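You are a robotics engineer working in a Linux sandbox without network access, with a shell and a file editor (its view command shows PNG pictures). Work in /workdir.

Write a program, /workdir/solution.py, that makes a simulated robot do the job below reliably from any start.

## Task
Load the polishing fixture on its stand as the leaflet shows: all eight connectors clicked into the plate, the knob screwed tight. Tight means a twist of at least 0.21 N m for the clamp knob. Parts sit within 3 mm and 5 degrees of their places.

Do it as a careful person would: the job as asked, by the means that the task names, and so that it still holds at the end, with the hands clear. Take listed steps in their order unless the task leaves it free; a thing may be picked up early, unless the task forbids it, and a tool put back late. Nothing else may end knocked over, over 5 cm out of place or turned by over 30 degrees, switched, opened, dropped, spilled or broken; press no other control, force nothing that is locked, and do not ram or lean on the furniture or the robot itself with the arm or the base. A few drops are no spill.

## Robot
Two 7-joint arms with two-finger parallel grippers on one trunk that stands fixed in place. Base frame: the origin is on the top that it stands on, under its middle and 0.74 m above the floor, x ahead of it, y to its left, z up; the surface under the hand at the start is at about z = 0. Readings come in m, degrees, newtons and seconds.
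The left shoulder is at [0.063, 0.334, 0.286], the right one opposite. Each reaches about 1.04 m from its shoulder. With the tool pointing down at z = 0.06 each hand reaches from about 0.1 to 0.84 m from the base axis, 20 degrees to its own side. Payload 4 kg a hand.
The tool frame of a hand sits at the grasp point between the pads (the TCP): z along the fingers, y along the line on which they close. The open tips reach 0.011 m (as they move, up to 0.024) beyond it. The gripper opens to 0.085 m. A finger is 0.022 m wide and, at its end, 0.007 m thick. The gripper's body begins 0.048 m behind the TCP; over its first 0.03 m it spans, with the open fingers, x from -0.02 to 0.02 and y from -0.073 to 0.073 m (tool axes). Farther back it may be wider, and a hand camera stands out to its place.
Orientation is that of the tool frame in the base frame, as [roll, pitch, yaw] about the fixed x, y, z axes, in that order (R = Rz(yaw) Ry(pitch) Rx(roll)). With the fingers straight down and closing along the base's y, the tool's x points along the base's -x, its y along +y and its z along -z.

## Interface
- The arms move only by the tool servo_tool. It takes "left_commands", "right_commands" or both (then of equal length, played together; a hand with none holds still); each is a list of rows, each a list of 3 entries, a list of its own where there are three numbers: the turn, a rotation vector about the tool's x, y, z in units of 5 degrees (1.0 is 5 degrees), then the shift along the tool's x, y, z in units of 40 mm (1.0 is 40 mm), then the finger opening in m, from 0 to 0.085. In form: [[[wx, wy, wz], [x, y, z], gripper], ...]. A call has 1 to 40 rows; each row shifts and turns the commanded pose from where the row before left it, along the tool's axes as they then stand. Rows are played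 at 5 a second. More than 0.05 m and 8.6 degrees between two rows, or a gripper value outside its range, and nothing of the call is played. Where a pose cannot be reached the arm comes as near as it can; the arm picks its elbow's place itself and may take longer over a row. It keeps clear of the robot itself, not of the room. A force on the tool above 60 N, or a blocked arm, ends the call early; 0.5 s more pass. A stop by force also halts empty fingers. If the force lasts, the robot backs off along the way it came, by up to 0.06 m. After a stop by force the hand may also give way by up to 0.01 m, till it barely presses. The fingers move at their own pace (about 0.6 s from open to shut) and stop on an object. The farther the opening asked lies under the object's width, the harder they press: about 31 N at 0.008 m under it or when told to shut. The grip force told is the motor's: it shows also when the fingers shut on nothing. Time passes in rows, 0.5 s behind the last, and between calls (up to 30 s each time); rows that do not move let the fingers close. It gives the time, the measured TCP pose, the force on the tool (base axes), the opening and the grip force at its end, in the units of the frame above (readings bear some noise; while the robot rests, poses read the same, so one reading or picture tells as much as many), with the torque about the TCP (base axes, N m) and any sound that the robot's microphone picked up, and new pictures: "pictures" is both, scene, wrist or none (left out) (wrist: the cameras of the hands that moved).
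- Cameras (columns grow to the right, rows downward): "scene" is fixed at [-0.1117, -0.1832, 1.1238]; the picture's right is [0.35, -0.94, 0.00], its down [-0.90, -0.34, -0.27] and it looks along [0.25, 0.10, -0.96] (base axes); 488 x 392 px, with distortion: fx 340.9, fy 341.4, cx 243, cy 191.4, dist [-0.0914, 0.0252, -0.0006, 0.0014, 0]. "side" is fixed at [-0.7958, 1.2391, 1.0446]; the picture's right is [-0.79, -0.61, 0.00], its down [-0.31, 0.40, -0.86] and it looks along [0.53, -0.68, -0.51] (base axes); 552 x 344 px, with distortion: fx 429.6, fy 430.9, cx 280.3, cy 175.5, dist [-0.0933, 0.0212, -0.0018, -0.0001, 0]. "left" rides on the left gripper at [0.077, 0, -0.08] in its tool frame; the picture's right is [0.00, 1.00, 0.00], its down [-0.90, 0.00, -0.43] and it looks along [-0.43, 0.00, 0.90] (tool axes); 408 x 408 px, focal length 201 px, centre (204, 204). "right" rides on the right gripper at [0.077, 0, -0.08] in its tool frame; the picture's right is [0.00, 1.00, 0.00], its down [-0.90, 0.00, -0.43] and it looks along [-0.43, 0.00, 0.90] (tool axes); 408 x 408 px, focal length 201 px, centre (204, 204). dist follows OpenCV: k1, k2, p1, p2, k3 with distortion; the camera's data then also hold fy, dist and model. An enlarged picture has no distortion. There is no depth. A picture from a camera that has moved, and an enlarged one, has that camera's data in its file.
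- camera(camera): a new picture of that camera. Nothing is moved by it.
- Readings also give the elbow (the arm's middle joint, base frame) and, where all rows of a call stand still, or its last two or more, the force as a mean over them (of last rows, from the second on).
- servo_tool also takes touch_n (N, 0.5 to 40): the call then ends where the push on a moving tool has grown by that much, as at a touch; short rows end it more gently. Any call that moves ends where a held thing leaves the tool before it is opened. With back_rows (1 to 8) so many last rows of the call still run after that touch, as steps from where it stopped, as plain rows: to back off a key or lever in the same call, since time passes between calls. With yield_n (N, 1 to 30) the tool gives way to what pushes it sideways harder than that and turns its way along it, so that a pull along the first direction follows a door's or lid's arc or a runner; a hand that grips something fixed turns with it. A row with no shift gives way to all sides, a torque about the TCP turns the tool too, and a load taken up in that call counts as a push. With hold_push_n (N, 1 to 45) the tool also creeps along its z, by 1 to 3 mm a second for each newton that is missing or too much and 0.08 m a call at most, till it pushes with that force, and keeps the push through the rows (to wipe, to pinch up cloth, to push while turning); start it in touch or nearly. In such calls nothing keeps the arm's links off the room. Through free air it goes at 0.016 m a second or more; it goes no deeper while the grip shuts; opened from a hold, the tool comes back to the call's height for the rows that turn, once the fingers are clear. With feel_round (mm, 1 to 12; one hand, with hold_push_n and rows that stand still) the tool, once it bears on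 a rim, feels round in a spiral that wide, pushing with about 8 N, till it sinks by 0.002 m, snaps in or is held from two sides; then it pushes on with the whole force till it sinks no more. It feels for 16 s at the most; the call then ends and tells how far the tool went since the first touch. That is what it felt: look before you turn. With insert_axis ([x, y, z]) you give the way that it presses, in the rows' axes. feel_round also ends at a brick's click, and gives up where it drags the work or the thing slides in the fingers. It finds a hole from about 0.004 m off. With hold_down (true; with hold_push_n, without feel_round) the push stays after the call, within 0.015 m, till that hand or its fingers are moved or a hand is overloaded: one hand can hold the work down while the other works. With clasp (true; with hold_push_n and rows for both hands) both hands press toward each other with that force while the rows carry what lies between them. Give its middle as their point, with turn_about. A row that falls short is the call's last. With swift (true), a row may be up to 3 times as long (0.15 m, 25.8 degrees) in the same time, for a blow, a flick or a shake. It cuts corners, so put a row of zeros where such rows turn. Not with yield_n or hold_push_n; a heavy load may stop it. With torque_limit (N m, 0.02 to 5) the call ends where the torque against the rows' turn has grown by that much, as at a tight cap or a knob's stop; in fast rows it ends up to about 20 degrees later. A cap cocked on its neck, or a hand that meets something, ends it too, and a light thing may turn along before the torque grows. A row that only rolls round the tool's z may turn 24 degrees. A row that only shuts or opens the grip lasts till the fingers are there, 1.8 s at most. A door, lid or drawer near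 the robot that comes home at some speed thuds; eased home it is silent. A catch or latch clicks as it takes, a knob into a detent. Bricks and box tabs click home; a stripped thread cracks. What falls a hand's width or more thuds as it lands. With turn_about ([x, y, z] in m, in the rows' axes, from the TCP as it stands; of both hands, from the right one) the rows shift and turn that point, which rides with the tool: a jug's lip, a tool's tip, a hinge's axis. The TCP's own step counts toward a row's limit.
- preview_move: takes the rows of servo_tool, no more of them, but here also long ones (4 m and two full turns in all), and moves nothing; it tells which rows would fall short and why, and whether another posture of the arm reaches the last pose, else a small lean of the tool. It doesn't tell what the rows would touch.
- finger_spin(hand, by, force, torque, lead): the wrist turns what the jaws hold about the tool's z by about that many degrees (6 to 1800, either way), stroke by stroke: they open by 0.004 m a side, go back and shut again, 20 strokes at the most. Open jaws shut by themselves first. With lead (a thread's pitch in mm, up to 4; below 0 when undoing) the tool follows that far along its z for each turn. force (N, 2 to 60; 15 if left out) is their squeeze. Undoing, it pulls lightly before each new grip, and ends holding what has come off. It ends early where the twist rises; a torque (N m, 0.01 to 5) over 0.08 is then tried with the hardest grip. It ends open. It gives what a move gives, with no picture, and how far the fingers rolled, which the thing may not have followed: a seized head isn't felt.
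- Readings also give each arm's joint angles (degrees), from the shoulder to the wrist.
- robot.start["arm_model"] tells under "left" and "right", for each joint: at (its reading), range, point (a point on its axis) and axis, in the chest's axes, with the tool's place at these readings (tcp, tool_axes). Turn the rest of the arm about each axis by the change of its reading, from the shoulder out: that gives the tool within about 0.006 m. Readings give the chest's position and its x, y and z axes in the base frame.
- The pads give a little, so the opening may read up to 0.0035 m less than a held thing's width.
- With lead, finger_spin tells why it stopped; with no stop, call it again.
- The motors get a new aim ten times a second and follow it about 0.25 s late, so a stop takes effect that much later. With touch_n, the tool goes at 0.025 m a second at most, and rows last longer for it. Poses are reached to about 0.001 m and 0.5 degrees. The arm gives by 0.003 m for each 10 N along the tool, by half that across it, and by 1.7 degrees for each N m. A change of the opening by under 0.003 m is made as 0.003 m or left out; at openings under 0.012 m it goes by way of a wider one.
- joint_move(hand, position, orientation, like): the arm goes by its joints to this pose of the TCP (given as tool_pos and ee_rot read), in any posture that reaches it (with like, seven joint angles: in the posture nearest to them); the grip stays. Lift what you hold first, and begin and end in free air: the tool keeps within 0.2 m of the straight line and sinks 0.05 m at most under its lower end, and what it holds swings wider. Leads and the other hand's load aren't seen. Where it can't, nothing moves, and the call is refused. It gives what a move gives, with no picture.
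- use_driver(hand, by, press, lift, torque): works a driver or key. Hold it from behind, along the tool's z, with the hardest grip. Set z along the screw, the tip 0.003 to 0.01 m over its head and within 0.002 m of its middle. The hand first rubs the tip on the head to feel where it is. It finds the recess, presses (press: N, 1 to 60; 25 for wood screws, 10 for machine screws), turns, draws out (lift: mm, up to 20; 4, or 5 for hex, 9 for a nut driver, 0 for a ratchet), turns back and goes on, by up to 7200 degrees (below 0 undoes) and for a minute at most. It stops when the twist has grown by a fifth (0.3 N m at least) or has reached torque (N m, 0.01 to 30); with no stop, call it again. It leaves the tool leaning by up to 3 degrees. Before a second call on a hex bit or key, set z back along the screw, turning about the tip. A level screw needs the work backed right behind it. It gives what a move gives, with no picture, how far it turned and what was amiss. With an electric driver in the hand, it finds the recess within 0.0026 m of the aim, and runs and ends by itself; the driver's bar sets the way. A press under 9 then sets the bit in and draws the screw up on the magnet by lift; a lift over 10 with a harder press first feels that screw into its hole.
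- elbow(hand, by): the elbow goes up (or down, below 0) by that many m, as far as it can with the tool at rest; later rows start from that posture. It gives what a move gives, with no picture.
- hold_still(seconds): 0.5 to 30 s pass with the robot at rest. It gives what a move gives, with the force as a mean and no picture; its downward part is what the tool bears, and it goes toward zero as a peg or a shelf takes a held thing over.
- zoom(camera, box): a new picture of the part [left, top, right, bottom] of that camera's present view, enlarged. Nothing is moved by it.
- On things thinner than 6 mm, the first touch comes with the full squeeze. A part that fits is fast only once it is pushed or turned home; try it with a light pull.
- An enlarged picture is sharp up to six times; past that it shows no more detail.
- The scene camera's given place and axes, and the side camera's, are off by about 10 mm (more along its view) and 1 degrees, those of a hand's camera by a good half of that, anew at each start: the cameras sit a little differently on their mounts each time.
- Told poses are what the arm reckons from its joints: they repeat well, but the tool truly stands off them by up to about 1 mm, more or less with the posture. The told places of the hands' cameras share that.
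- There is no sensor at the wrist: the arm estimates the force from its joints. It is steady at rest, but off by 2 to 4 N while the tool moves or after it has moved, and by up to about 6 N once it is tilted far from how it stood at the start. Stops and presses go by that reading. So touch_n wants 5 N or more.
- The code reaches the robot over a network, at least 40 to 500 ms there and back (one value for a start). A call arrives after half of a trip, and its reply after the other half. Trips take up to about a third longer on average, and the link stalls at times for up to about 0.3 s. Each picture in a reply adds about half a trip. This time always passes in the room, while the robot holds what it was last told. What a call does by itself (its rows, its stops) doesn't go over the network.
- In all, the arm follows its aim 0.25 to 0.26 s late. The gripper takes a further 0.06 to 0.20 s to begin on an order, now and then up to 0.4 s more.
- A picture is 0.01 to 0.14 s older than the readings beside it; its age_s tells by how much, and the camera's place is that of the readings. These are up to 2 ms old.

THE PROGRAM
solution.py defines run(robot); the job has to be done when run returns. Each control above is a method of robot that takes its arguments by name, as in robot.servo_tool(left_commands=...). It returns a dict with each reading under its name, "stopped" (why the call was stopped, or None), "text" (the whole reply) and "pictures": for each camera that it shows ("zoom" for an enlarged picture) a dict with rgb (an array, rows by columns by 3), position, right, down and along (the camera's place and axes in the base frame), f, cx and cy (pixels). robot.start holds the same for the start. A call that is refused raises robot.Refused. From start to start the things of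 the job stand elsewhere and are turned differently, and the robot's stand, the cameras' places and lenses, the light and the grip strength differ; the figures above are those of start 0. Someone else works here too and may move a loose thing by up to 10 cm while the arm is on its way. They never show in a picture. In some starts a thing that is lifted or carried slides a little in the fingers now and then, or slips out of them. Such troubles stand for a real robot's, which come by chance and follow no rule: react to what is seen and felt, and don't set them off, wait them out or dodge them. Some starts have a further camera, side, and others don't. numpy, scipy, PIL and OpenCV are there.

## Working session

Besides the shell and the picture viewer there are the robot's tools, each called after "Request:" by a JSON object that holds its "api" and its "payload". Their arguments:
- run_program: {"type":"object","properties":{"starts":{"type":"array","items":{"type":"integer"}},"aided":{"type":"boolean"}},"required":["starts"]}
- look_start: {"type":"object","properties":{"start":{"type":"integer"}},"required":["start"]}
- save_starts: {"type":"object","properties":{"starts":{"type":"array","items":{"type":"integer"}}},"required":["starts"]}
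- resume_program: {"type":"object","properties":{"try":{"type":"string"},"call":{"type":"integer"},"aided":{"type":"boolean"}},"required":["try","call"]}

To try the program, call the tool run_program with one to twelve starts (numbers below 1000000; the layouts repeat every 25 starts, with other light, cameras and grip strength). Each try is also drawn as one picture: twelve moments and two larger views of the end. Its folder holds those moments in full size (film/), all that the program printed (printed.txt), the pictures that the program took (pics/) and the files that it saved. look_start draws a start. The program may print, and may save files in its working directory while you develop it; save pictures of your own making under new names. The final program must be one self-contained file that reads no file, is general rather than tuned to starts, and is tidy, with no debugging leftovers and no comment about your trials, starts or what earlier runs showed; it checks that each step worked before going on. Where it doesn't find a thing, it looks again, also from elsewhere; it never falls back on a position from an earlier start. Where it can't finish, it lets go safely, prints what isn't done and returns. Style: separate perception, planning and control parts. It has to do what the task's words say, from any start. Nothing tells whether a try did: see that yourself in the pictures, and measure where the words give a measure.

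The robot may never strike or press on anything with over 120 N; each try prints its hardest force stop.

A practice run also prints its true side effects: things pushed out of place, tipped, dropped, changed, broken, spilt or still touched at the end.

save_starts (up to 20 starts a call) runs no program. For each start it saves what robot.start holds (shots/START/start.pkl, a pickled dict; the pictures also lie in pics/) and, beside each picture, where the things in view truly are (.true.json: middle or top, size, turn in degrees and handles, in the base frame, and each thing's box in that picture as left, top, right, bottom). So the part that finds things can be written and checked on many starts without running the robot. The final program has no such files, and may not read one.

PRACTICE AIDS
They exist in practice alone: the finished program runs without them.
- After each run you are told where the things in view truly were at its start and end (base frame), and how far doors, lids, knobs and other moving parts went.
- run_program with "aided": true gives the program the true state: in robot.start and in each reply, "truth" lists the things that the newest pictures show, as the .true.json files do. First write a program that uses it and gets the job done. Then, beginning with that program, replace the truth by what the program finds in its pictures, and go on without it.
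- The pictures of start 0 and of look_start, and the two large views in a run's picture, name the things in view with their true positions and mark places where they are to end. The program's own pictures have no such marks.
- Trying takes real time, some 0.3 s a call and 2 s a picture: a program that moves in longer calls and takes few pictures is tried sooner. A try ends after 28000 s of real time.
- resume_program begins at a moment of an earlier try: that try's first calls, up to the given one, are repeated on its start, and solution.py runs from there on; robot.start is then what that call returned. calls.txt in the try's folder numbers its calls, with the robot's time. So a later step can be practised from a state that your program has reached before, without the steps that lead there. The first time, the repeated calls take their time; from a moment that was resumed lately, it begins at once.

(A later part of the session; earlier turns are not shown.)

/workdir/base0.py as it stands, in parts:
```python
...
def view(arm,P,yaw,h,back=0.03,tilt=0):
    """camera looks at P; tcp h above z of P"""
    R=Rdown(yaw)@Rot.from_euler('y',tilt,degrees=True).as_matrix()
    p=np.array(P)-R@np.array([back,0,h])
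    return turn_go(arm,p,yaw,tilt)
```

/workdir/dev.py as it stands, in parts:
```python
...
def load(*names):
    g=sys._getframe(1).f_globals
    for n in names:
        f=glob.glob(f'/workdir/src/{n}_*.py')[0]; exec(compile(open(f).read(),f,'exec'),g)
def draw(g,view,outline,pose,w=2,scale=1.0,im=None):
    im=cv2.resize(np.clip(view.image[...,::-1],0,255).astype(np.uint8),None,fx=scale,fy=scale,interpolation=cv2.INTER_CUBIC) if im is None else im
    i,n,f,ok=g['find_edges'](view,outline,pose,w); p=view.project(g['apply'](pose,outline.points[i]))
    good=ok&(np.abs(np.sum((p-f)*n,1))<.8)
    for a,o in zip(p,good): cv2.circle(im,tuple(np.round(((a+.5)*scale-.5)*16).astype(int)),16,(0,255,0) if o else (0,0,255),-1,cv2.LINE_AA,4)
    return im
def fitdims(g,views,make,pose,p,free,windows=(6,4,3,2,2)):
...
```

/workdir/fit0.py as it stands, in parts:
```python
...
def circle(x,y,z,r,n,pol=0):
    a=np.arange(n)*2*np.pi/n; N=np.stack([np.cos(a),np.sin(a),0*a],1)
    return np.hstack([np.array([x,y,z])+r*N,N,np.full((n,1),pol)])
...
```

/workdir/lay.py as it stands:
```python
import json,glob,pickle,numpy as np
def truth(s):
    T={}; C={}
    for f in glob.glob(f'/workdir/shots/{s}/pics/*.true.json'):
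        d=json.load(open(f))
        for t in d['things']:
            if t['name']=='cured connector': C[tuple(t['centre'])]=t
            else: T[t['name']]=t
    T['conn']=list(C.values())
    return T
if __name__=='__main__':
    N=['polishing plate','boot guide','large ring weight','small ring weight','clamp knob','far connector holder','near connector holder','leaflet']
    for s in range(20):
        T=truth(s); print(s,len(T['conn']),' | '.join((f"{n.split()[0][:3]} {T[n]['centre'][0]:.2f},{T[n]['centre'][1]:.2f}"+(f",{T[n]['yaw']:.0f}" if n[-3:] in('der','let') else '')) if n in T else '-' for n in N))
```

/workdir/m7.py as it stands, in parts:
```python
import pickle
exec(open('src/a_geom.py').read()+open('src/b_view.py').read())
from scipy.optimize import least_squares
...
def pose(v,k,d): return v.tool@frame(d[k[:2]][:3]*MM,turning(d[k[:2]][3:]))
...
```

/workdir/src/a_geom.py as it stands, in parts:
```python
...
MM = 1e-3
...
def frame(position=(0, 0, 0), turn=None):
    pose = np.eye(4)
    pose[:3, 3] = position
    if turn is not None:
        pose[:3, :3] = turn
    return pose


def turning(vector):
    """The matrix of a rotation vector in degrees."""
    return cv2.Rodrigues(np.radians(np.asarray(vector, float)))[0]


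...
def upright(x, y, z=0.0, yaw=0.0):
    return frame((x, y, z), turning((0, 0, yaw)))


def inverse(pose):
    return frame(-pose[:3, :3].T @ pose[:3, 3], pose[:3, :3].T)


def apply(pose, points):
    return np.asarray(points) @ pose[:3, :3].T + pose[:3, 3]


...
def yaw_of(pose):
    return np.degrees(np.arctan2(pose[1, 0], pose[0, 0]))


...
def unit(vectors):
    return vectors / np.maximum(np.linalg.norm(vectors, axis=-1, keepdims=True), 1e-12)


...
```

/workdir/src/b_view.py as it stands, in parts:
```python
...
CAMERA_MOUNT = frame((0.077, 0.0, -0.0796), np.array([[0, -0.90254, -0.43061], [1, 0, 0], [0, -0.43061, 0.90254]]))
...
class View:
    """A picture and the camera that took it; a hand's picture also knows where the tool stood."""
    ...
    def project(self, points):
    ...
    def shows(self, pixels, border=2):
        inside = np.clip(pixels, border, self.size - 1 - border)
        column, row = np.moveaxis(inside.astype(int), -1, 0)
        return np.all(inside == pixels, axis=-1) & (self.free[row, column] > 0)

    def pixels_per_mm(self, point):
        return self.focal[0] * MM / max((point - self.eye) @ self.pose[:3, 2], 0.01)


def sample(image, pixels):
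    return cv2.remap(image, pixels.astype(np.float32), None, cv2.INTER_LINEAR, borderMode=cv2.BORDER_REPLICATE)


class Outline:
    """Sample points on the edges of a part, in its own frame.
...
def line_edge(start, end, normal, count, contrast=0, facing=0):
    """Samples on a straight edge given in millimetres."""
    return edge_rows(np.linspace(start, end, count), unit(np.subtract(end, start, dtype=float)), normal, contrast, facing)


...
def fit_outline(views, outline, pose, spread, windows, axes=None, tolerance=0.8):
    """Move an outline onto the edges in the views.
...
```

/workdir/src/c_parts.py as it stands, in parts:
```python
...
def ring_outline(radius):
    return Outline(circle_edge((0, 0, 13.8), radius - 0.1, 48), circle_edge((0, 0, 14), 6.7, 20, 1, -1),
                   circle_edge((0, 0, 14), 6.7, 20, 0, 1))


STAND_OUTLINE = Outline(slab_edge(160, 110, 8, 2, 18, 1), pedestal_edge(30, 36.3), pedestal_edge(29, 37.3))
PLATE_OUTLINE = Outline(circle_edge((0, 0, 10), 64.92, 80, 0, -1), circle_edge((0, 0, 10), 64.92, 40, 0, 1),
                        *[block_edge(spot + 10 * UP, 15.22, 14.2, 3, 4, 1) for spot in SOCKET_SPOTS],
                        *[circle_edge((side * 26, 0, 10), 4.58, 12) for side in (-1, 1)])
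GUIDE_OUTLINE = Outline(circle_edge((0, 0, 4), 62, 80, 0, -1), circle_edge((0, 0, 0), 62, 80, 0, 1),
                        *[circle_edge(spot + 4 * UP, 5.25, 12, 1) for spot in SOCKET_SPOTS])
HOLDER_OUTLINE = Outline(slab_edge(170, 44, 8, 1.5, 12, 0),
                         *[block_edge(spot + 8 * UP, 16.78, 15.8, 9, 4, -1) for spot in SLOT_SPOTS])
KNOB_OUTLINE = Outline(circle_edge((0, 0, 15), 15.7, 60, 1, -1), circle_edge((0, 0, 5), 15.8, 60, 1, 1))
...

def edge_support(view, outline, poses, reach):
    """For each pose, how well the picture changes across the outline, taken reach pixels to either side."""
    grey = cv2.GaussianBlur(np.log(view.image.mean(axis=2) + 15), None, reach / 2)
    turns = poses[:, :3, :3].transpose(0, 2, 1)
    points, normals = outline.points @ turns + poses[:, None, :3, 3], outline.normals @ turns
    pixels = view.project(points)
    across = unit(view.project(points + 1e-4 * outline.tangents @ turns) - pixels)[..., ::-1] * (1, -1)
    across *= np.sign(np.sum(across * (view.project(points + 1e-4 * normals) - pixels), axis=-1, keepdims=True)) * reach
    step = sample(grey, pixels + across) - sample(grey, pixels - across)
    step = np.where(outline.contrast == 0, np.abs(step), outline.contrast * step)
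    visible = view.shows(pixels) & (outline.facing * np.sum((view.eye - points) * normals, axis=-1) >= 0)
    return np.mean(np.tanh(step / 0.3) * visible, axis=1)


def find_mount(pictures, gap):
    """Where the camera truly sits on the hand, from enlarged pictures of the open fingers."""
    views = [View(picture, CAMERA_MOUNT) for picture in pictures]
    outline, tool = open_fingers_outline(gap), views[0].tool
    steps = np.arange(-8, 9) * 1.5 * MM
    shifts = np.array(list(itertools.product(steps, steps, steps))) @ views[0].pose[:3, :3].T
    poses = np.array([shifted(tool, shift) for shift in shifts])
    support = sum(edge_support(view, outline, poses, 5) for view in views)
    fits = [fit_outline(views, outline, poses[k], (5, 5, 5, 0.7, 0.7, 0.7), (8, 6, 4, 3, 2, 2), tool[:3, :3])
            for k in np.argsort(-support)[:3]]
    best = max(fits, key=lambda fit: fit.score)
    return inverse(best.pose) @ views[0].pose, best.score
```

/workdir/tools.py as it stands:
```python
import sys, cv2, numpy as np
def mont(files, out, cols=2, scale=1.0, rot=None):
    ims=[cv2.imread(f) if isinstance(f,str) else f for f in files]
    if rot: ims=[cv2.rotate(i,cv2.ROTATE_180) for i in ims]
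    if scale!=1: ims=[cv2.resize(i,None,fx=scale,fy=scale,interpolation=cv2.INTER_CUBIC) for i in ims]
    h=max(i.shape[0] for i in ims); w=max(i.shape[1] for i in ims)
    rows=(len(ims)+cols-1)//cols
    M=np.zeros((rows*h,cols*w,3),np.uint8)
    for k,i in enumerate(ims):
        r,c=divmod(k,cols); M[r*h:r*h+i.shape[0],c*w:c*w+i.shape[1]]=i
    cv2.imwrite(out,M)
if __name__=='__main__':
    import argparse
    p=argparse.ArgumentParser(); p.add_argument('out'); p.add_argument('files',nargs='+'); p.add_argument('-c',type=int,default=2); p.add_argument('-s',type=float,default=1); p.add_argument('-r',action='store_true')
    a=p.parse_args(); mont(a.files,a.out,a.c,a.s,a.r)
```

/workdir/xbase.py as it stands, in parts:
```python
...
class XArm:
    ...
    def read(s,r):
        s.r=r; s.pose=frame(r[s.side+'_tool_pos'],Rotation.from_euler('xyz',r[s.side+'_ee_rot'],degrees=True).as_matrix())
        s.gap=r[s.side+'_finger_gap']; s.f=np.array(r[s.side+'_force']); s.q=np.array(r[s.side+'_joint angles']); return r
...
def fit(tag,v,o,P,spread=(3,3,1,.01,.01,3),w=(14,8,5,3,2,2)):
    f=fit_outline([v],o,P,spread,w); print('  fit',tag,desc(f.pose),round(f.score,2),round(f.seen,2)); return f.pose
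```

View /workdir/v/a.png

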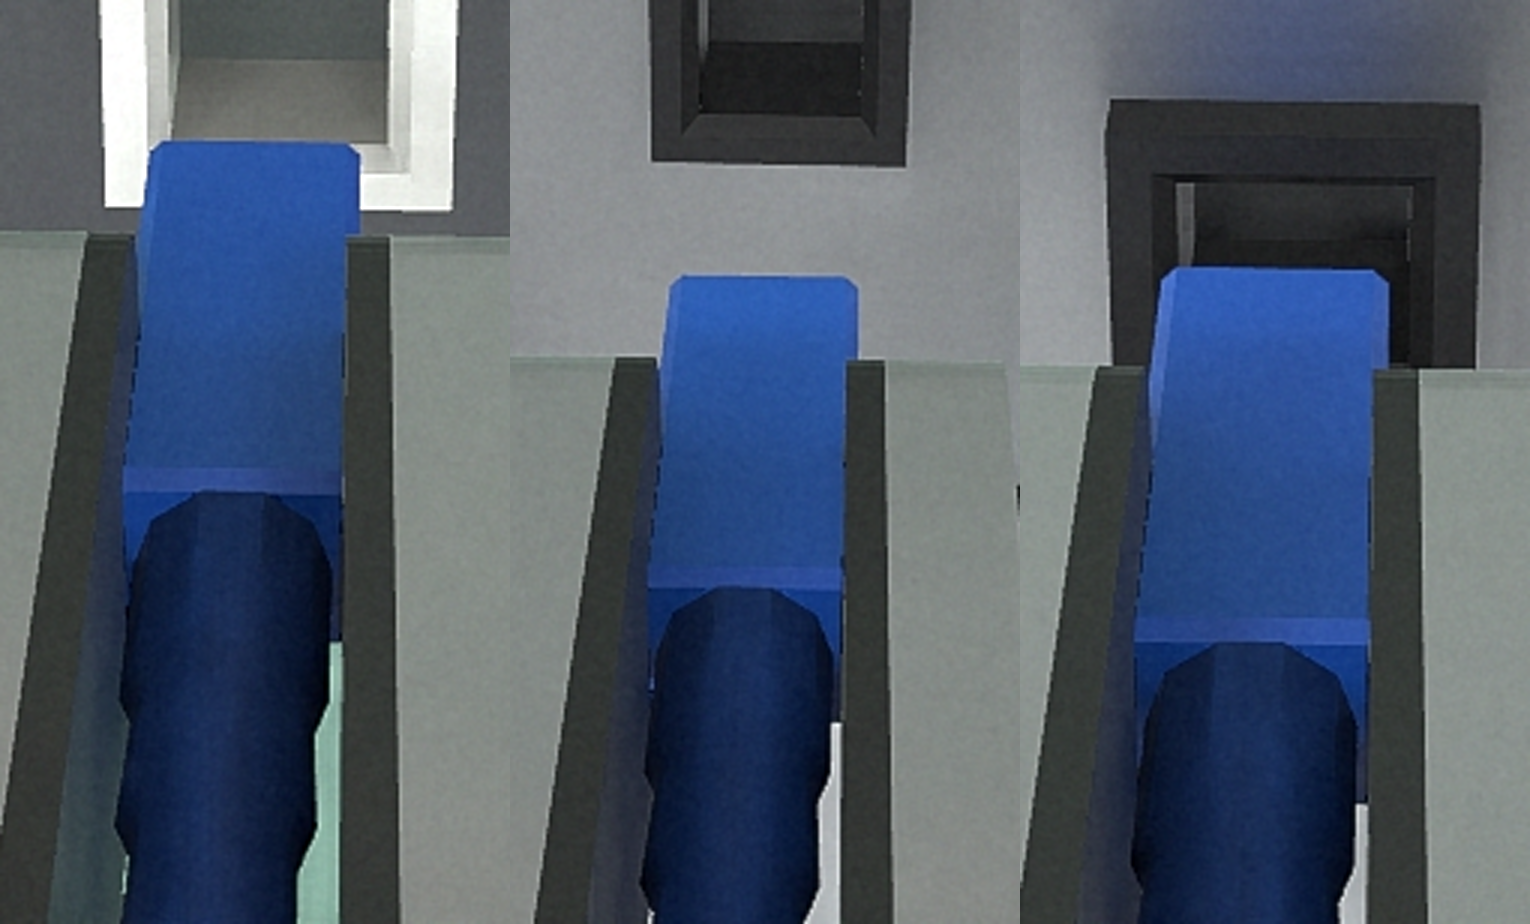

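```bash
cd /workdir; cat > m12.py <<'E'
from dev import *
from lay import truth
load('a','b','c'); G=globals()
cals=pickle.load(open('cals.pkl','rb')); ims=[]
def board(p): 
    a,b=np.array([0,p['y0'],p['z0']]),np.array([0,p['y1'],p['z1']]); w=np.array([p['w']/2,0,0]); u=unit(b-a)
    return Outline(line_edge(a-.95*w,a+.95*w,-u,30,0),line_edge(b-.95*w,b+.95*w,u,30,0),line_edge(a+w+10*u,b+w-10*u,(1,0,0),20,0),line_edge(a-w+10*u,b-w-10*u,(-1,0,0),20,0))
for s in (0,3,11):
    t=truth(s)['leaflet']; P=upright(*t['centre'][:2],0,t['yaw']); V=[]
    for e in pickle.load(open(f'runs/008_start{s}/log.pkl','rb')):
        if e['tag']=='startfull': c=cals[s,e['side']]; V.append(View(e['pic'],CAMERA_MOUNT@frame(np.array(c[:3])*MM,turning(c[3:])),.085))
    p,Ps=fitdims(G,V,board,P,dict(y0=-96.5,z0=2,y1=80,z1=265,w=420),['y1','z1','w'],(25,15,8,4,3,2))
    ims+=[draw(G,v,board(p),Q) for v,Q in zip(V,Ps)]
ims+=[cv2.imread(f)[:408,:408] for f in sorted(glob.glob('shots/2/pics/000_[lr]*.png'))+sorted(glob.glob('shots/14/pics/000_[lr]*.png'))]
mont(ims,'v/a.png',5,.9)
print(glob.glob('shots/*/pics/000_side.png'))
mont(glob.glob('shots/*/pics/000_side.png')[:6],'v/b.png',3,1.1)
E
python3 m12.py
```

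```text
{'y1': 54.61, 'z1': 265.74, 'w': 422.79} [1.84 1.25 0.38] med 0.08
{'y1': 50.23, 'z1': 259.52, 'w': 421.74} [1.36 0.39 0.29] med 0.17
{'y1': -95.18, 'z1': -3.87, 'w': 419.18} [1.17 1.13 0.3 ] med 0.1
['shots/3/pics/000_side.png', 'shots/8/pics/000_side.png', 'shots/5/pics/000_side.png', 'shots/17/pics/000_side.png', 'shots/9/pics/000_side.png', 'shots/2/pics/000_side.png', 'shots/11/pics/000_side.png', 'shots/13/pics/000_side.png', 'shots/6/pics/000_side.png', 'shots/14/pics/000_side.png', 'shots/19/pics/000_side.png', 'shots/7/pics/000_side.png', 'shots/0/pics/000_side.png', 'shots/10/pics/000_side.png', 'shots/18/pics/000_side.png', 'shots/15/pics/000_side.png', 'shots/12/pics/000_side.png', 'shots/16/pics/000_side.png', 'shots/4/pics/000_side.png', 'shots/1/pics/000_side.png']
```

View /workdir/v/a.png

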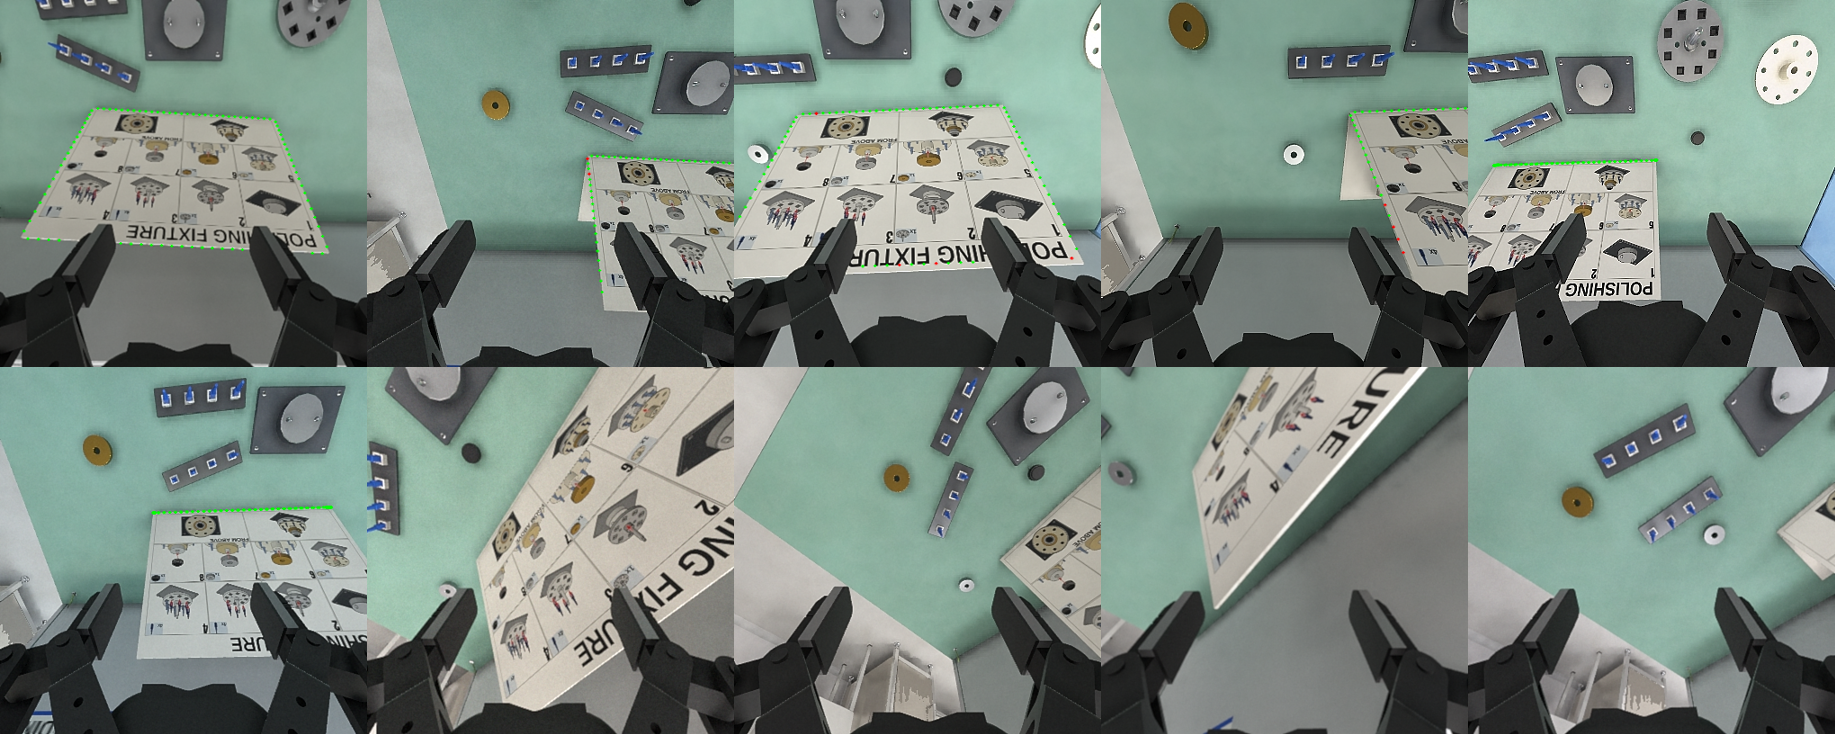

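View /workdir/v/b.png

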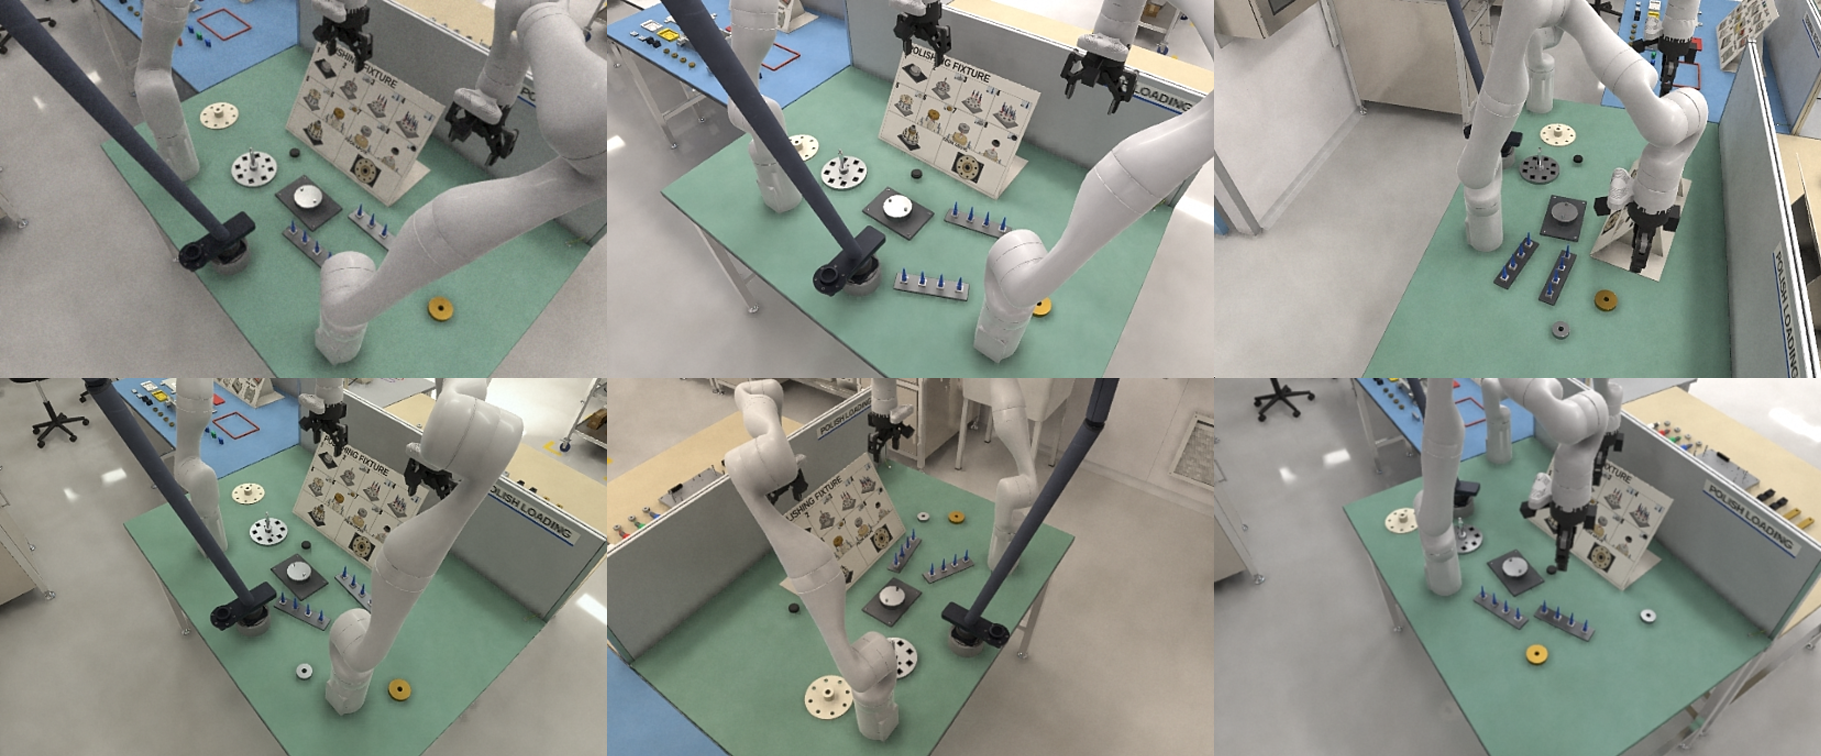

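```bash
cd /workdir; cat >> src/c_parts.py <<'E'


def board_outline():
    foot, top, side = np.array(LEAFLET_FOOT), np.array(LEAFLET_TOP), np.array([210.0, 0, 0])
    up = unit(top - foot)
    return Outline(line_edge(foot - 0.95 * side, foot + 0.95 * side, -up, 30), line_edge(top - 0.95 * side, top + 0.95 * side, up, 20),
                   *[line_edge(foot + sign * side + 10 * up, top + sign * side - 10 * up, (sign, 0, 0), 20) for sign in (-1, 1)])


LEAFLET_FOOT, LEAFLET_TOP = (0, -96.5, 2), (0, 54.5, 265)


@dataclass(frozen=True, eq=False)
class Kind:
    """What a kind of part looks like. size is length, width and height in mm; it repeats after period degrees."""
    name: str
    size: tuple
    period: float
    outline: Outline
    is_round: bool = True

    @property
    def radius(self):
        return (self.size[0] if self.is_round else np.hypot(*self.size[:2])) / 2 * MM


STAND = Kind("stand", (160, 110, 40), 180, STAND_OUTLINE, False)
HOLDER = Kind("connector holder", (170, 44, 17), 180, HOLDER_OUTLINE, False)
PLATE = Kind("polishing plate", (130, 130, 95), 180, PLATE_OUTLINE)
GUIDE = Kind("boot guide", (124, 124, 28.5), 45, GUIDE_OUTLINE)
LARGE_RING = Kind("large ring weight", (56, 56, 14), 0, ring_outline(28))
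SMALL_RING = Kind("small ring weight", (42, 42, 14), 0, ring_outline(21))
KNOB = Kind("clamp knob", (32, 32, 18), 0, KNOB_OUTLINE)
LEAFLET = Kind("leaflet", (420, 193, 265), 360, board_outline(), False)
E
cat > src/d_search.py <<'E'


def mat_share(view):
    """For each pixel, how much it looks like the bench mat: the greenest wide surface in the picture."""
    image = cv2.GaussianBlur(view.image, None, 0.7)
    light = image.sum(axis=2) + 1
    tint = image / light[..., None]
    green = (tint @ (-0.6, 1, -0.4)) * (view.free > 0) * (light > 150)
    seeds = green >= np.percentile(green, 90)
    off = np.linalg.norm(tint - np.median(tint[seeds], axis=0), axis=2)
    return np.clip((0.052 - off) / 0.02, 0, 1).astype(np.float32) * (light > 0.42 * np.median(light[seeds]))


class TableMap:
    """A view laid flat on the table: 1 where something lies, -1 on the bare mat, 0 where it isn't shown."""

    def __init__(self, view, centre, reach, cell=2.5 * MM, height=8 * MM):
        steps = np.arange(-reach, reach, cell)
        self.view, self.cell = view, cell
        self.points = np.stack(np.broadcast_arrays(centre[0] + steps, centre[1] + steps[:, None], height), axis=-1)
        pixels = view.project(self.points)
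        self.filled = ((1 - 2 * sample(mat_share(view), pixels)) * view.shows(pixels)).astype(np.float32)

    def stencil(self, length, width, is_round, yaw, rim=10 * MM):
        half = int((np.hypot(length, width) / 2 + rim) / self.cell) + 1
        y, x = np.mgrid[-half:half + 1, -half:half + 1] * self.cell
        along, across, _ = np.moveaxis(np.stack([x, y, 0 * x], axis=-1) @ turning((0, 0, yaw)), -1, 0)
        out = np.hypot(x, y) - length / 2 if is_round else np.maximum(np.abs(along) - length / 2, np.abs(across) - width / 2)
        inside, around = (out < -MM) & (out > -rim), (out > 2 * MM) & (out < rim)
        return ((inside / inside.sum() - around / around.sum()) / 2).astype(np.float32)

    def guesses(self, kind, count=3, least=0.55):
        """The poses at which the kind's footprint stands out best against the mat."""
        yaws = [0] if kind.is_round else np.arange(0, 180, 6)
        length, width = np.array(kind.size[:2]) * MM
        match = np.array([cv2.filter2D(self.filled, -1, self.stencil(length, width, kind.is_round, yaw),
                                       borderType=cv2.BORDER_CONSTANT) for yaw in yaws])
        best, poses = match.max(axis=0), []
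        while len(poses) < count and best.max() > least:
            row, column = np.unravel_index(best.argmax(), best.shape)
            poses.append(upright(*self.points[row, column, :2], 0, yaws[match[:, row, column].argmax()]))
            best[np.linalg.norm(self.points - self.points[row, column], axis=-1) < max(0.7 * width, 0.04)] = 0
        return poses


def fit_on_table(view, kind, pose, any_yaw=False):
    """Fit a part that stands upright within a few millimetres of the pose."""
    scale = view.pixels_per_mm(pose[:3, 3])
    starts = [pose]
    if any_yaw and kind.is_round and kind.period:
        shifts = list(itertools.product((-2 * MM, 0, 2 * MM), repeat=2))
        poses = np.array([pose @ upright(x, y, 0, yaw) for yaw in np.arange(0, 45, 3) for x, y in shifts])
        best = poses[edge_support(view, kind.outline, poses, max(1.5, 2 * scale)).argmax()]
        starts = [best @ upright(0, 0, 0, yaw) for yaw in np.arange(0, kind.period, 45)]
    windows = np.maximum(np.array([5, 3, 1.5, 0.8, 0.5]) * scale, 2)
    spread = (4, 4, 0.7, 0, 0, 4 if kind.period else 0)
    fits = [fit_outline([view], kind.outline, start, spread, windows, tolerance=max(0.6, 0.3 * scale)) for start in starts]
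    return max(fits, key=lambda fit: fit.score)
E
cat > m13.py <<'E'
from dev import *
from lay import truth
load('a','b','c','d'); G=globals()
ims=[]
for s in range(20):
    st=pickle.load(open(f'shots/{s}/start.pkl','rb')); T=truth(s)
    for c in ('scene','right'):
        v=View(st['pictures'][c]) if c=='scene' else View(st['pictures'][c],CAMERA_MOUNT,.085)
        m=mat_share(v); ims.append(cv2.cvtColor(cv2.resize((m*255).astype(np.uint8),(230,200),interpolation=cv2.INTER_AREA),cv2.COLOR_GRAY2BGR))
mont(ims,'v/a.png',8)
E
python3 m13.py
```

```text
(no output)
```

View /workdir/v/a.png

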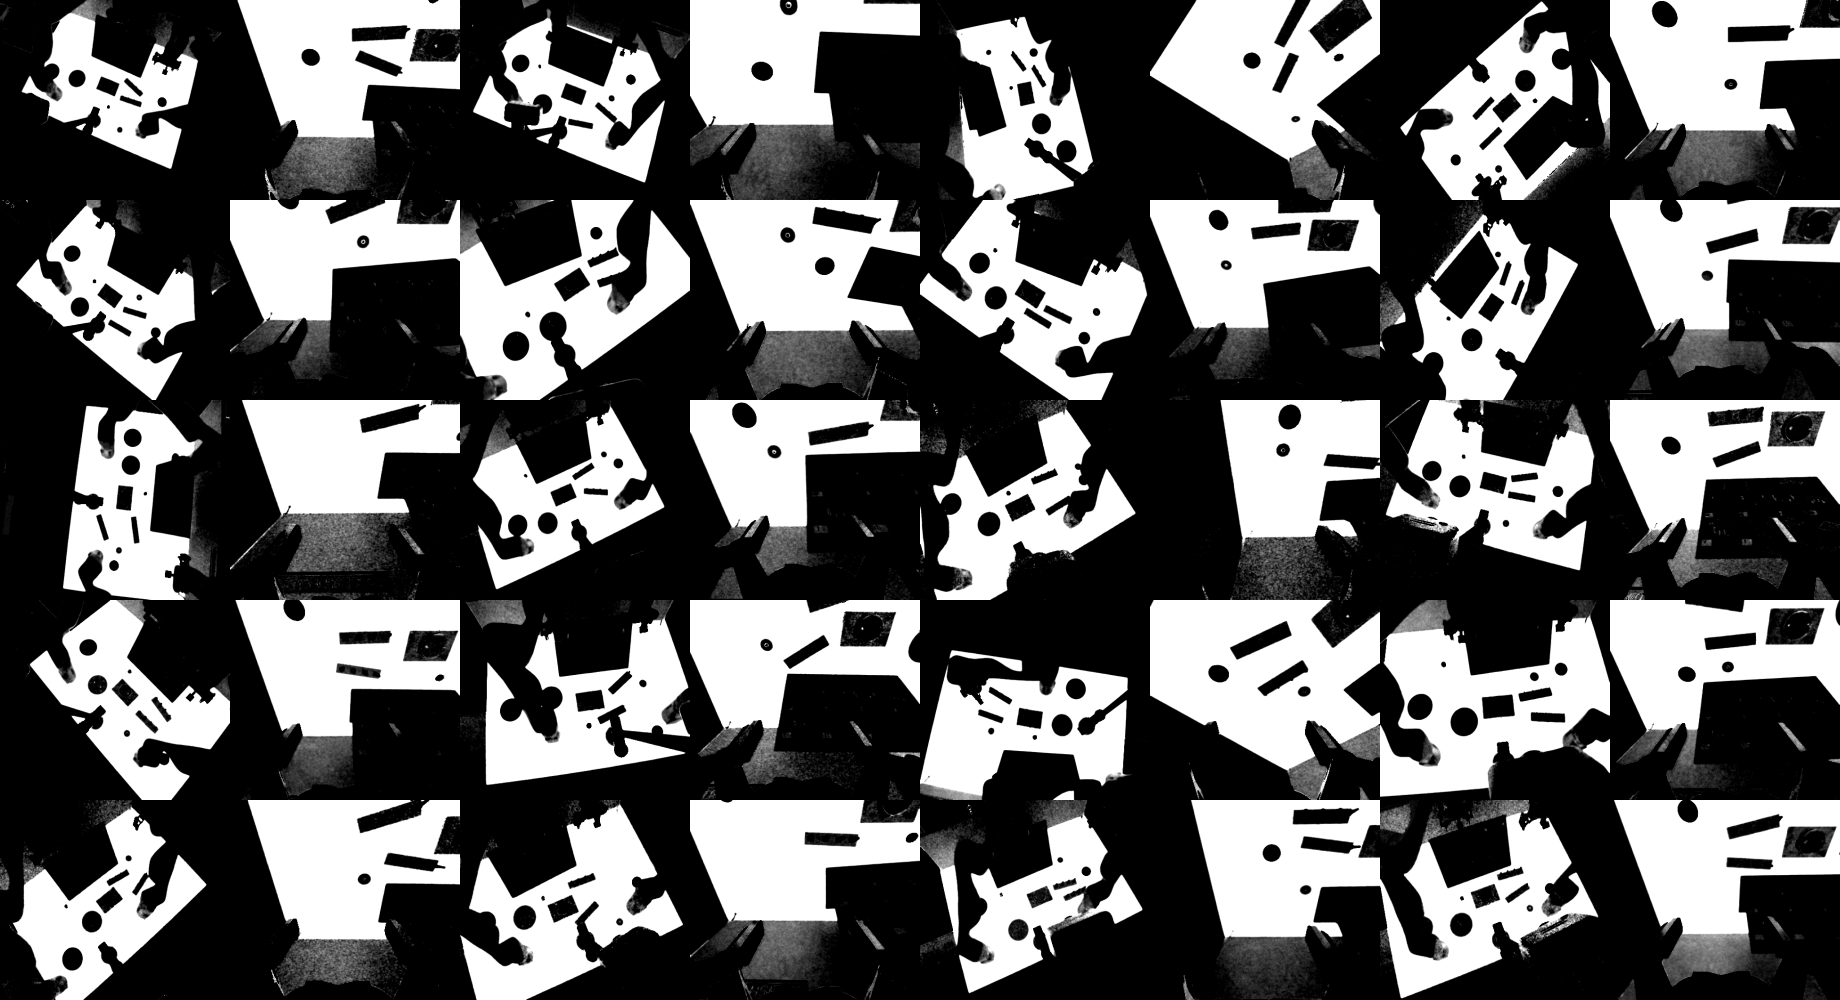

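```bash
cd /workdir; python3 - <<'E'
s=open('src/d_search.py').read()
s=s.replace("np.clip((0.052 - off) / 0.02, 0, 1)","np.clip((0.04 - off) / 0.015, 0, 1)")
s=s.replace("best = poses[edge_support(view, kind.outline, poses, max(1.5, 2 * scale)).argmax()]","best = poses[edge_support(view, view.brightness(), kind.outline, poses, max(1.5, 2 * scale)).argmax()]")
s+='''

def guess_leaflet(view):
    """The pose at which the board's foot and sides stand out best against the mat, facing the robot's side."""
    rows = LEAFLET.outline.rows
    sparse = Outline(rows[(rows[:, 2] < 150)][::2])
    sparse.contrast[:] = 1
    mat = mat_share(view) * 0.4
    spots = np.array(list(itertools.product(np.arange(0.1, 0.9, 0.02), np.arange(-0.6, 0.6, 0.02), [0])))
    found = []
    for yaw in np.arange(-170, -10, 4):
        poses = np.tile(upright(0, 0, 0, yaw), (len(spots), 1, 1))
        poses[:, :3, 3] = spots
        support = edge_support(view, mat, sparse, poses, 16 * view.pixels_per_mm(np.array([0.4, 0, 0])))
        found.append((support.max(), poses[support.argmax()]))
    return [pose for _, pose in sorted(found, key=lambda pair: -pair[0])[:4]]


def fit_leaflet(views, pose, off):
    scale = min(view.pixels_per_mm(pose[:3, 3]) for view in views)
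    windows = np.maximum(off * scale * np.array([1, 0.6, 0.35, 0.2, 0.1, 0.05]), 2)
    return fit_outline(views, LEAFLET.outline, pose, (off, off, off / 3, 0, 0, off / 8), windows, tolerance=1.2)


def mat_corners(view):
    """The corners of the part of the mat that the view shows, counter-clockwise."""
    table = TableMap(view, (0.3, 0), 1.1, 5 * MM, 0.0)
    bare = cv2.morphologyEx((table.filled < -0.8).astype(np.uint8), cv2.MORPH_OPEN, np.ones((4, 4)))
    count, labels, stats, _ = cv2.connectedComponentsWithStats(bare)
    wide = [k for k in range(1, count) if stats[k, cv2.CC_STAT_AREA] * table.cell ** 2 > 0.006]
    hull = cv2.convexHull(table.points[np.isin(labels, wide)][:, :2].astype(np.float32))
    return cv2.approxPolyDP(hull, 0.012, True)[:, 0].astype(float)


def find_partition(corners, leaflet):
    """The frame of the partition, which stands on the mat's longest edge behind the leaflet; y points through it."""
    best, longest = leaflet @ upright(0, 0.1), 0.3
    for start, end in zip(corners, np.roll(corners, -1, axis=0)):
        edge = upright(*start, 0, np.degrees(np.arctan2(*(start - end)[::-1])))
        board = inverse(edge) @ leaflet
        if abs(yaw_of(board)) < 30 and board[1, 3] < -0.06 and np.hypot(*(end - start)) > longest:
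            best, longest = edge @ upright(board[0, 3], 0), np.hypot(*(end - start))
    return best
'''
open('src/d_search.py','w').write(s)
s=open('src/c_parts.py').read()
s=s.replace('''def edge_support(view, outline, poses, reach):
    """For each pose, how well the picture changes across the outline, taken reach pixels to either side."""
    grey = cv2.GaussianBlur(np.log(view.image.mean(axis=2) + 15), None, reach / 2)''','''def edge_support(view, channel, outline, poses, reach):
    """For each pose, how well a channel of the picture changes across the outline, reach pixels to either side."""
    grey = cv2.GaussianBlur(channel, None, reach / 2)''')
s=s.replace("edge_support(view, outline, poses, 5)","edge_support(view, view.brightness(), outline, poses, 5)")
open('src/c_parts.py','w').write(s)
s=open('src/b_view.py').read()
s=s.replace('''    def pixels_per_mm(''','''    def brightness(self):
        return np.log(self.image.mean(axis=2) + 15)

    def pixels_per_mm(''')
open('src/b_view.py','w').write(s)
E
cat > m13.py <<'E'
from dev import *
from lay import truth
load('a','b','c','d'); G=globals()
ims=[]; W={}
def line(im,v,a,b,c=(0,0,255)):
    p=v.project(np.linspace(a,b,30)); cv2.polylines(im,[p.astype(np.int32)],False,c,1,cv2.LINE_AA)
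for s in range(20):
    st=pickle.load(open(f'shots/{s}/start.pkl','rb')); T=truth(s); t0=time.time()
    v=View(st['pictures']['scene']); f=max([fit_leaflet([v],p,25) for p in guess_leaflet(v)],key=lambda f:f.score); t=T['leaflet']
    C=mat_corners(v); w=find_partition(C,f.pose); W[s]=(f.pose,w,C)
    print(s,round(f.score,2),(f.pose[:3,3]-[*t['centre'][:2],0])/MM,round(yaw_of(f.pose)-t['yaw'],1),'wall',(inverse(f.pose)@w)[:2,3],round(yaw_of(w),1),round(time.time()-t0,1))
    im=draw(G,v,LEAFLET.outline,f.pose)
    for z in (0,.3,.4): line(im,v,apply(w,[-.8,0,z]),apply(w,[.8,0,z]),(0,0,255) if z<.4 else (255,0,0))
    ims.append(im)
pickle.dump(W,open('walls.pkl','wb'))
mont(ims,'v/a.png',5,.78)
E
python3 m13.py
```

```text
0 0.99 [-11.05  -0.05  -5.22] -0.9 wall [-0.01  0.2 ] -91.3 1.0
1 0.87 [-30.31  -3.72 -17.75] 0.3 wall [-0.01  0.22] -89.3 0.9
2 0.83 [ 1.45  1.79 10.3 ] 1.4 wall [0.03 0.18] -43.9 0.9
3 0.8 [17.16 12.99  1.56] 0.7 wall [0.01 0.23] -90.0 0.9
4 0.92 [ -7.8   14.46 -16.82] 0.5 wall [0.02 0.16] -90.3 1.0
5 0.96 [ -0.51 -15.7   11.91] -1.2 wall [-0.01  0.2 ] -98.6 1.0
6 0.92 [ 2.91 -7.03  3.02] -0.5 wall [0.03 0.19] -88.3 1.0
7 0.96 [-11.33   2.53  13.08] 0.5 wall [-0.    0.26] -90.4 1.0
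8 0.9 [  0.77 -11.69   6.22] -1.2 wall [-0.    0.17] -91.6 1.0
9 0.96 [3.81 0.33 5.97] 0.3 wall [0.01 0.22] -90.8 1.0
10 0.98 [-367.08   23.37   13.69] -177.6 wall [0.01 0.22] -91.0 1.0
11 0.9 [-15.73 -13.04  18.33] -0.2 wall [0.   0.21] -90.5 1.0
12 0.93 [-4.57 13.16 12.16] 0.5 wall [-0.   0.2] -89.7 1.0
13 0.94 [ 16.01 -23.57   8.86] 0.6 wall [-0.    0.21] -89.3 1.0
14 0.8 [ -7.19 -17.57  13.05] 0.8 wall [-0.02  0.11] -31.1 1.0
15 0.9 [-6.74 -0.55  1.74] 0.3 wall [0.01 0.18] -89.8 1.0
16 0.98 [-10.07 -21.44  -0.86] -0.8 wall [-0.   0.2] -91.7 1.0
17 0.99 [ -7.27 -18.87  16.36] 0.4 wall [0.02 0.19] -90.3 1.0
18 0.9 [-11.04 -32.25   0.73] -0.5 wall [0.   0.19] -90.5 1.0
19 1.0 [ 5.87 17.33 -1.32] -0.8 wall [0.   0.24] -90.4 1.0
```

View /workdir/v/a.png

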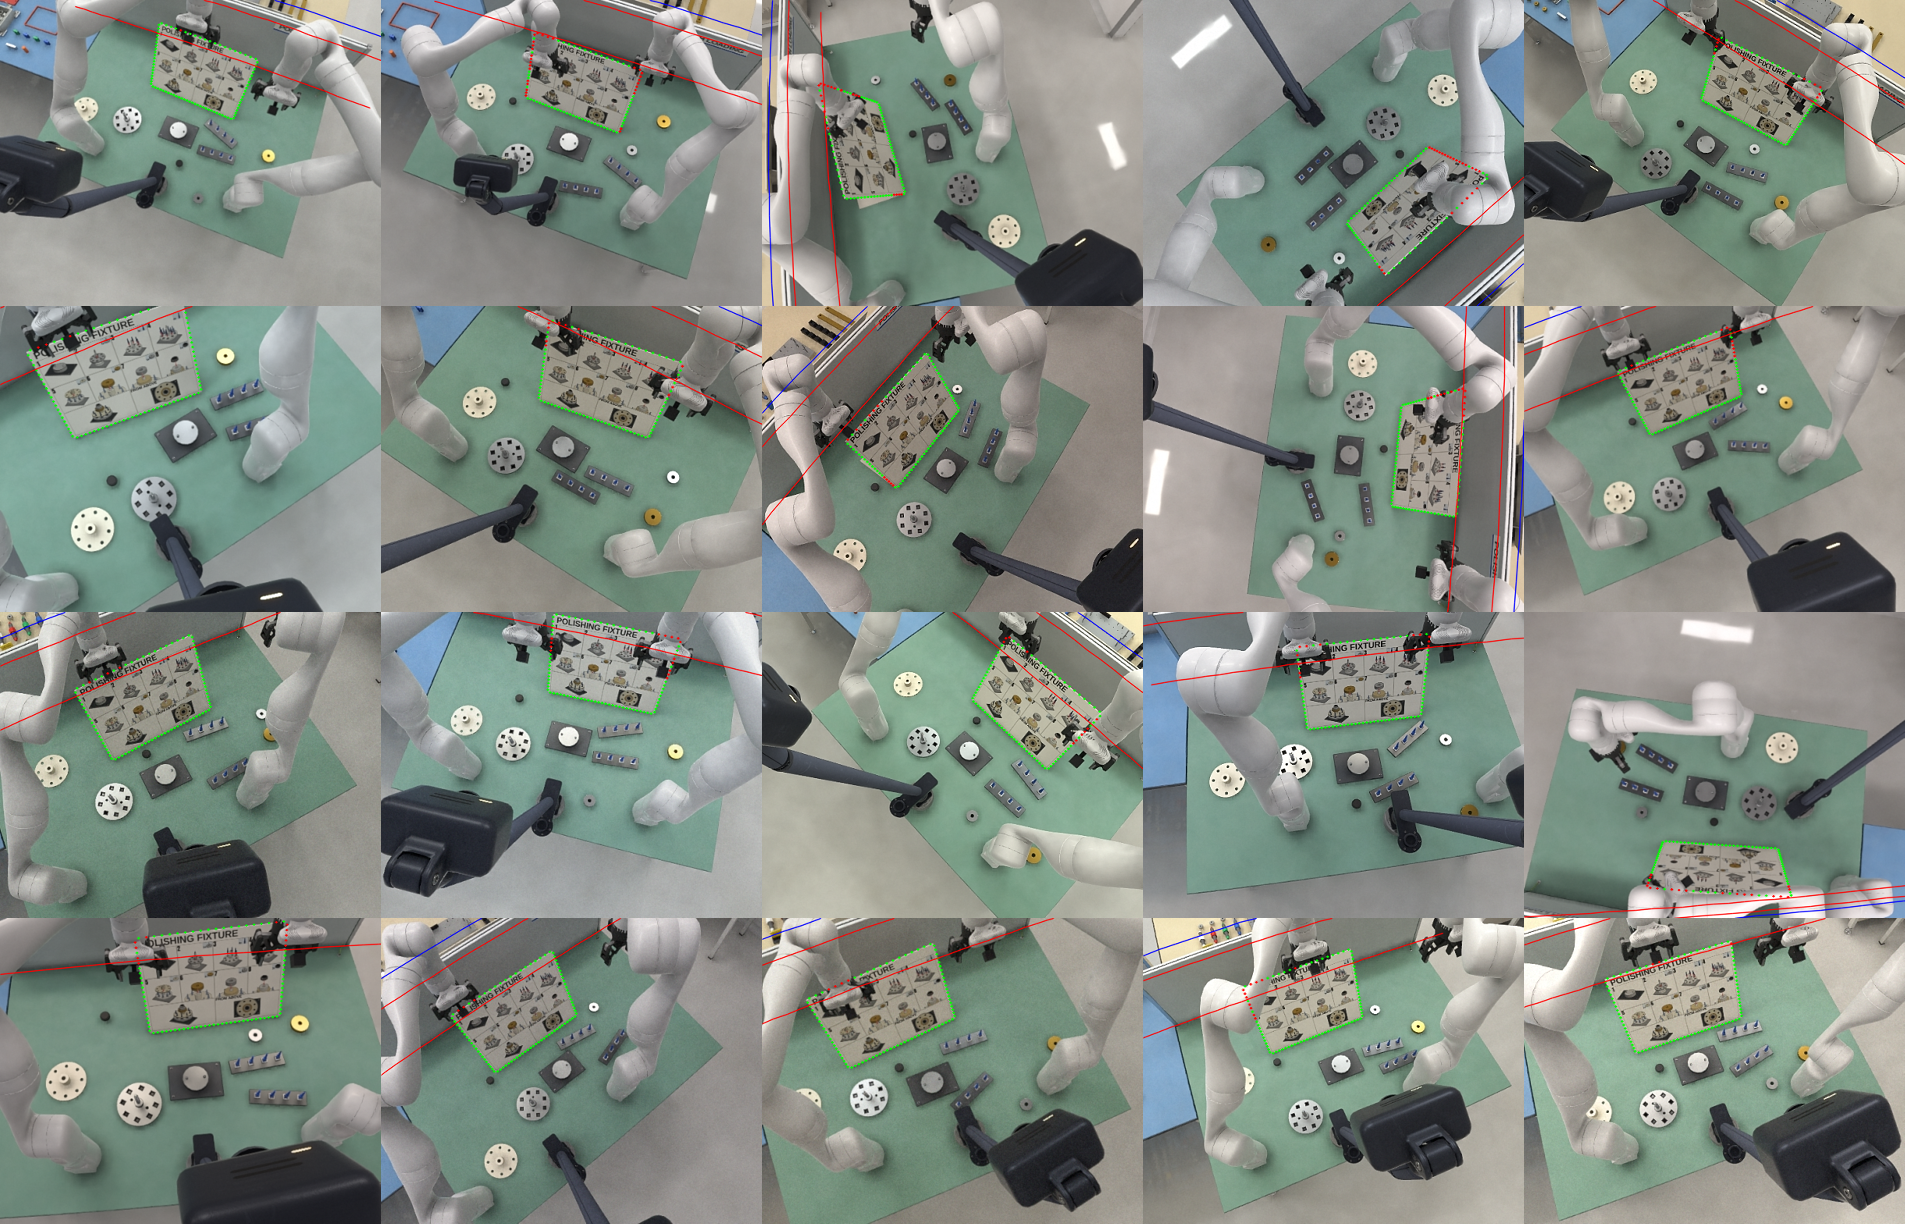

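```bash
cd /workdir; cat > m14.py <<'E'
from dev import *
load('a','b'); G=globals()
ims=[]
def line(im,v,a,b,c=(0,0,255)):
    p=v.project(np.linspace(a,b,30)); cv2.polylines(im,[p.astype(np.int32)],False,c,1,cv2.LINE_AA)
for s,c in [(0,'scene'),(1,'scene'),(11,'scene'),(18,'scene'),(9,'side'),(0,'side'),(17,'side'),(13,'side'),(6,'side'),(14,'side'),(19,'side'),(7,'side')]:
    st=pickle.load(open(f'shots/{s}/start.pkl','rb')); v=View(st['pictures'][c]); im=v.image[...,::-1].astype(np.uint8).copy()
    for x in (0,-.1,-.2):
        line(im,v,(x,0,0),(x,0,.9),(0,0,255) if x==0 else (0,255,255))
        for z in np.arange(.1,.91,.2):
            p=v.project(np.array([x,0,z])); cv2.circle(im,tuple(p.astype(int).tolist()),2,(255,0,0),-1)
            if x==0: cv2.putText(im,'%.1f'%z,tuple(p.astype(int).tolist()),0,.4,(255,0,255),1)
    cv2.putText(im,str(v.eye),(3,14),0,.45,(0,0,255),1); ims.append(im)
mont(ims,'v/a.png',4,.88)
E
python3 m14.py
```

```text
(no output)
```

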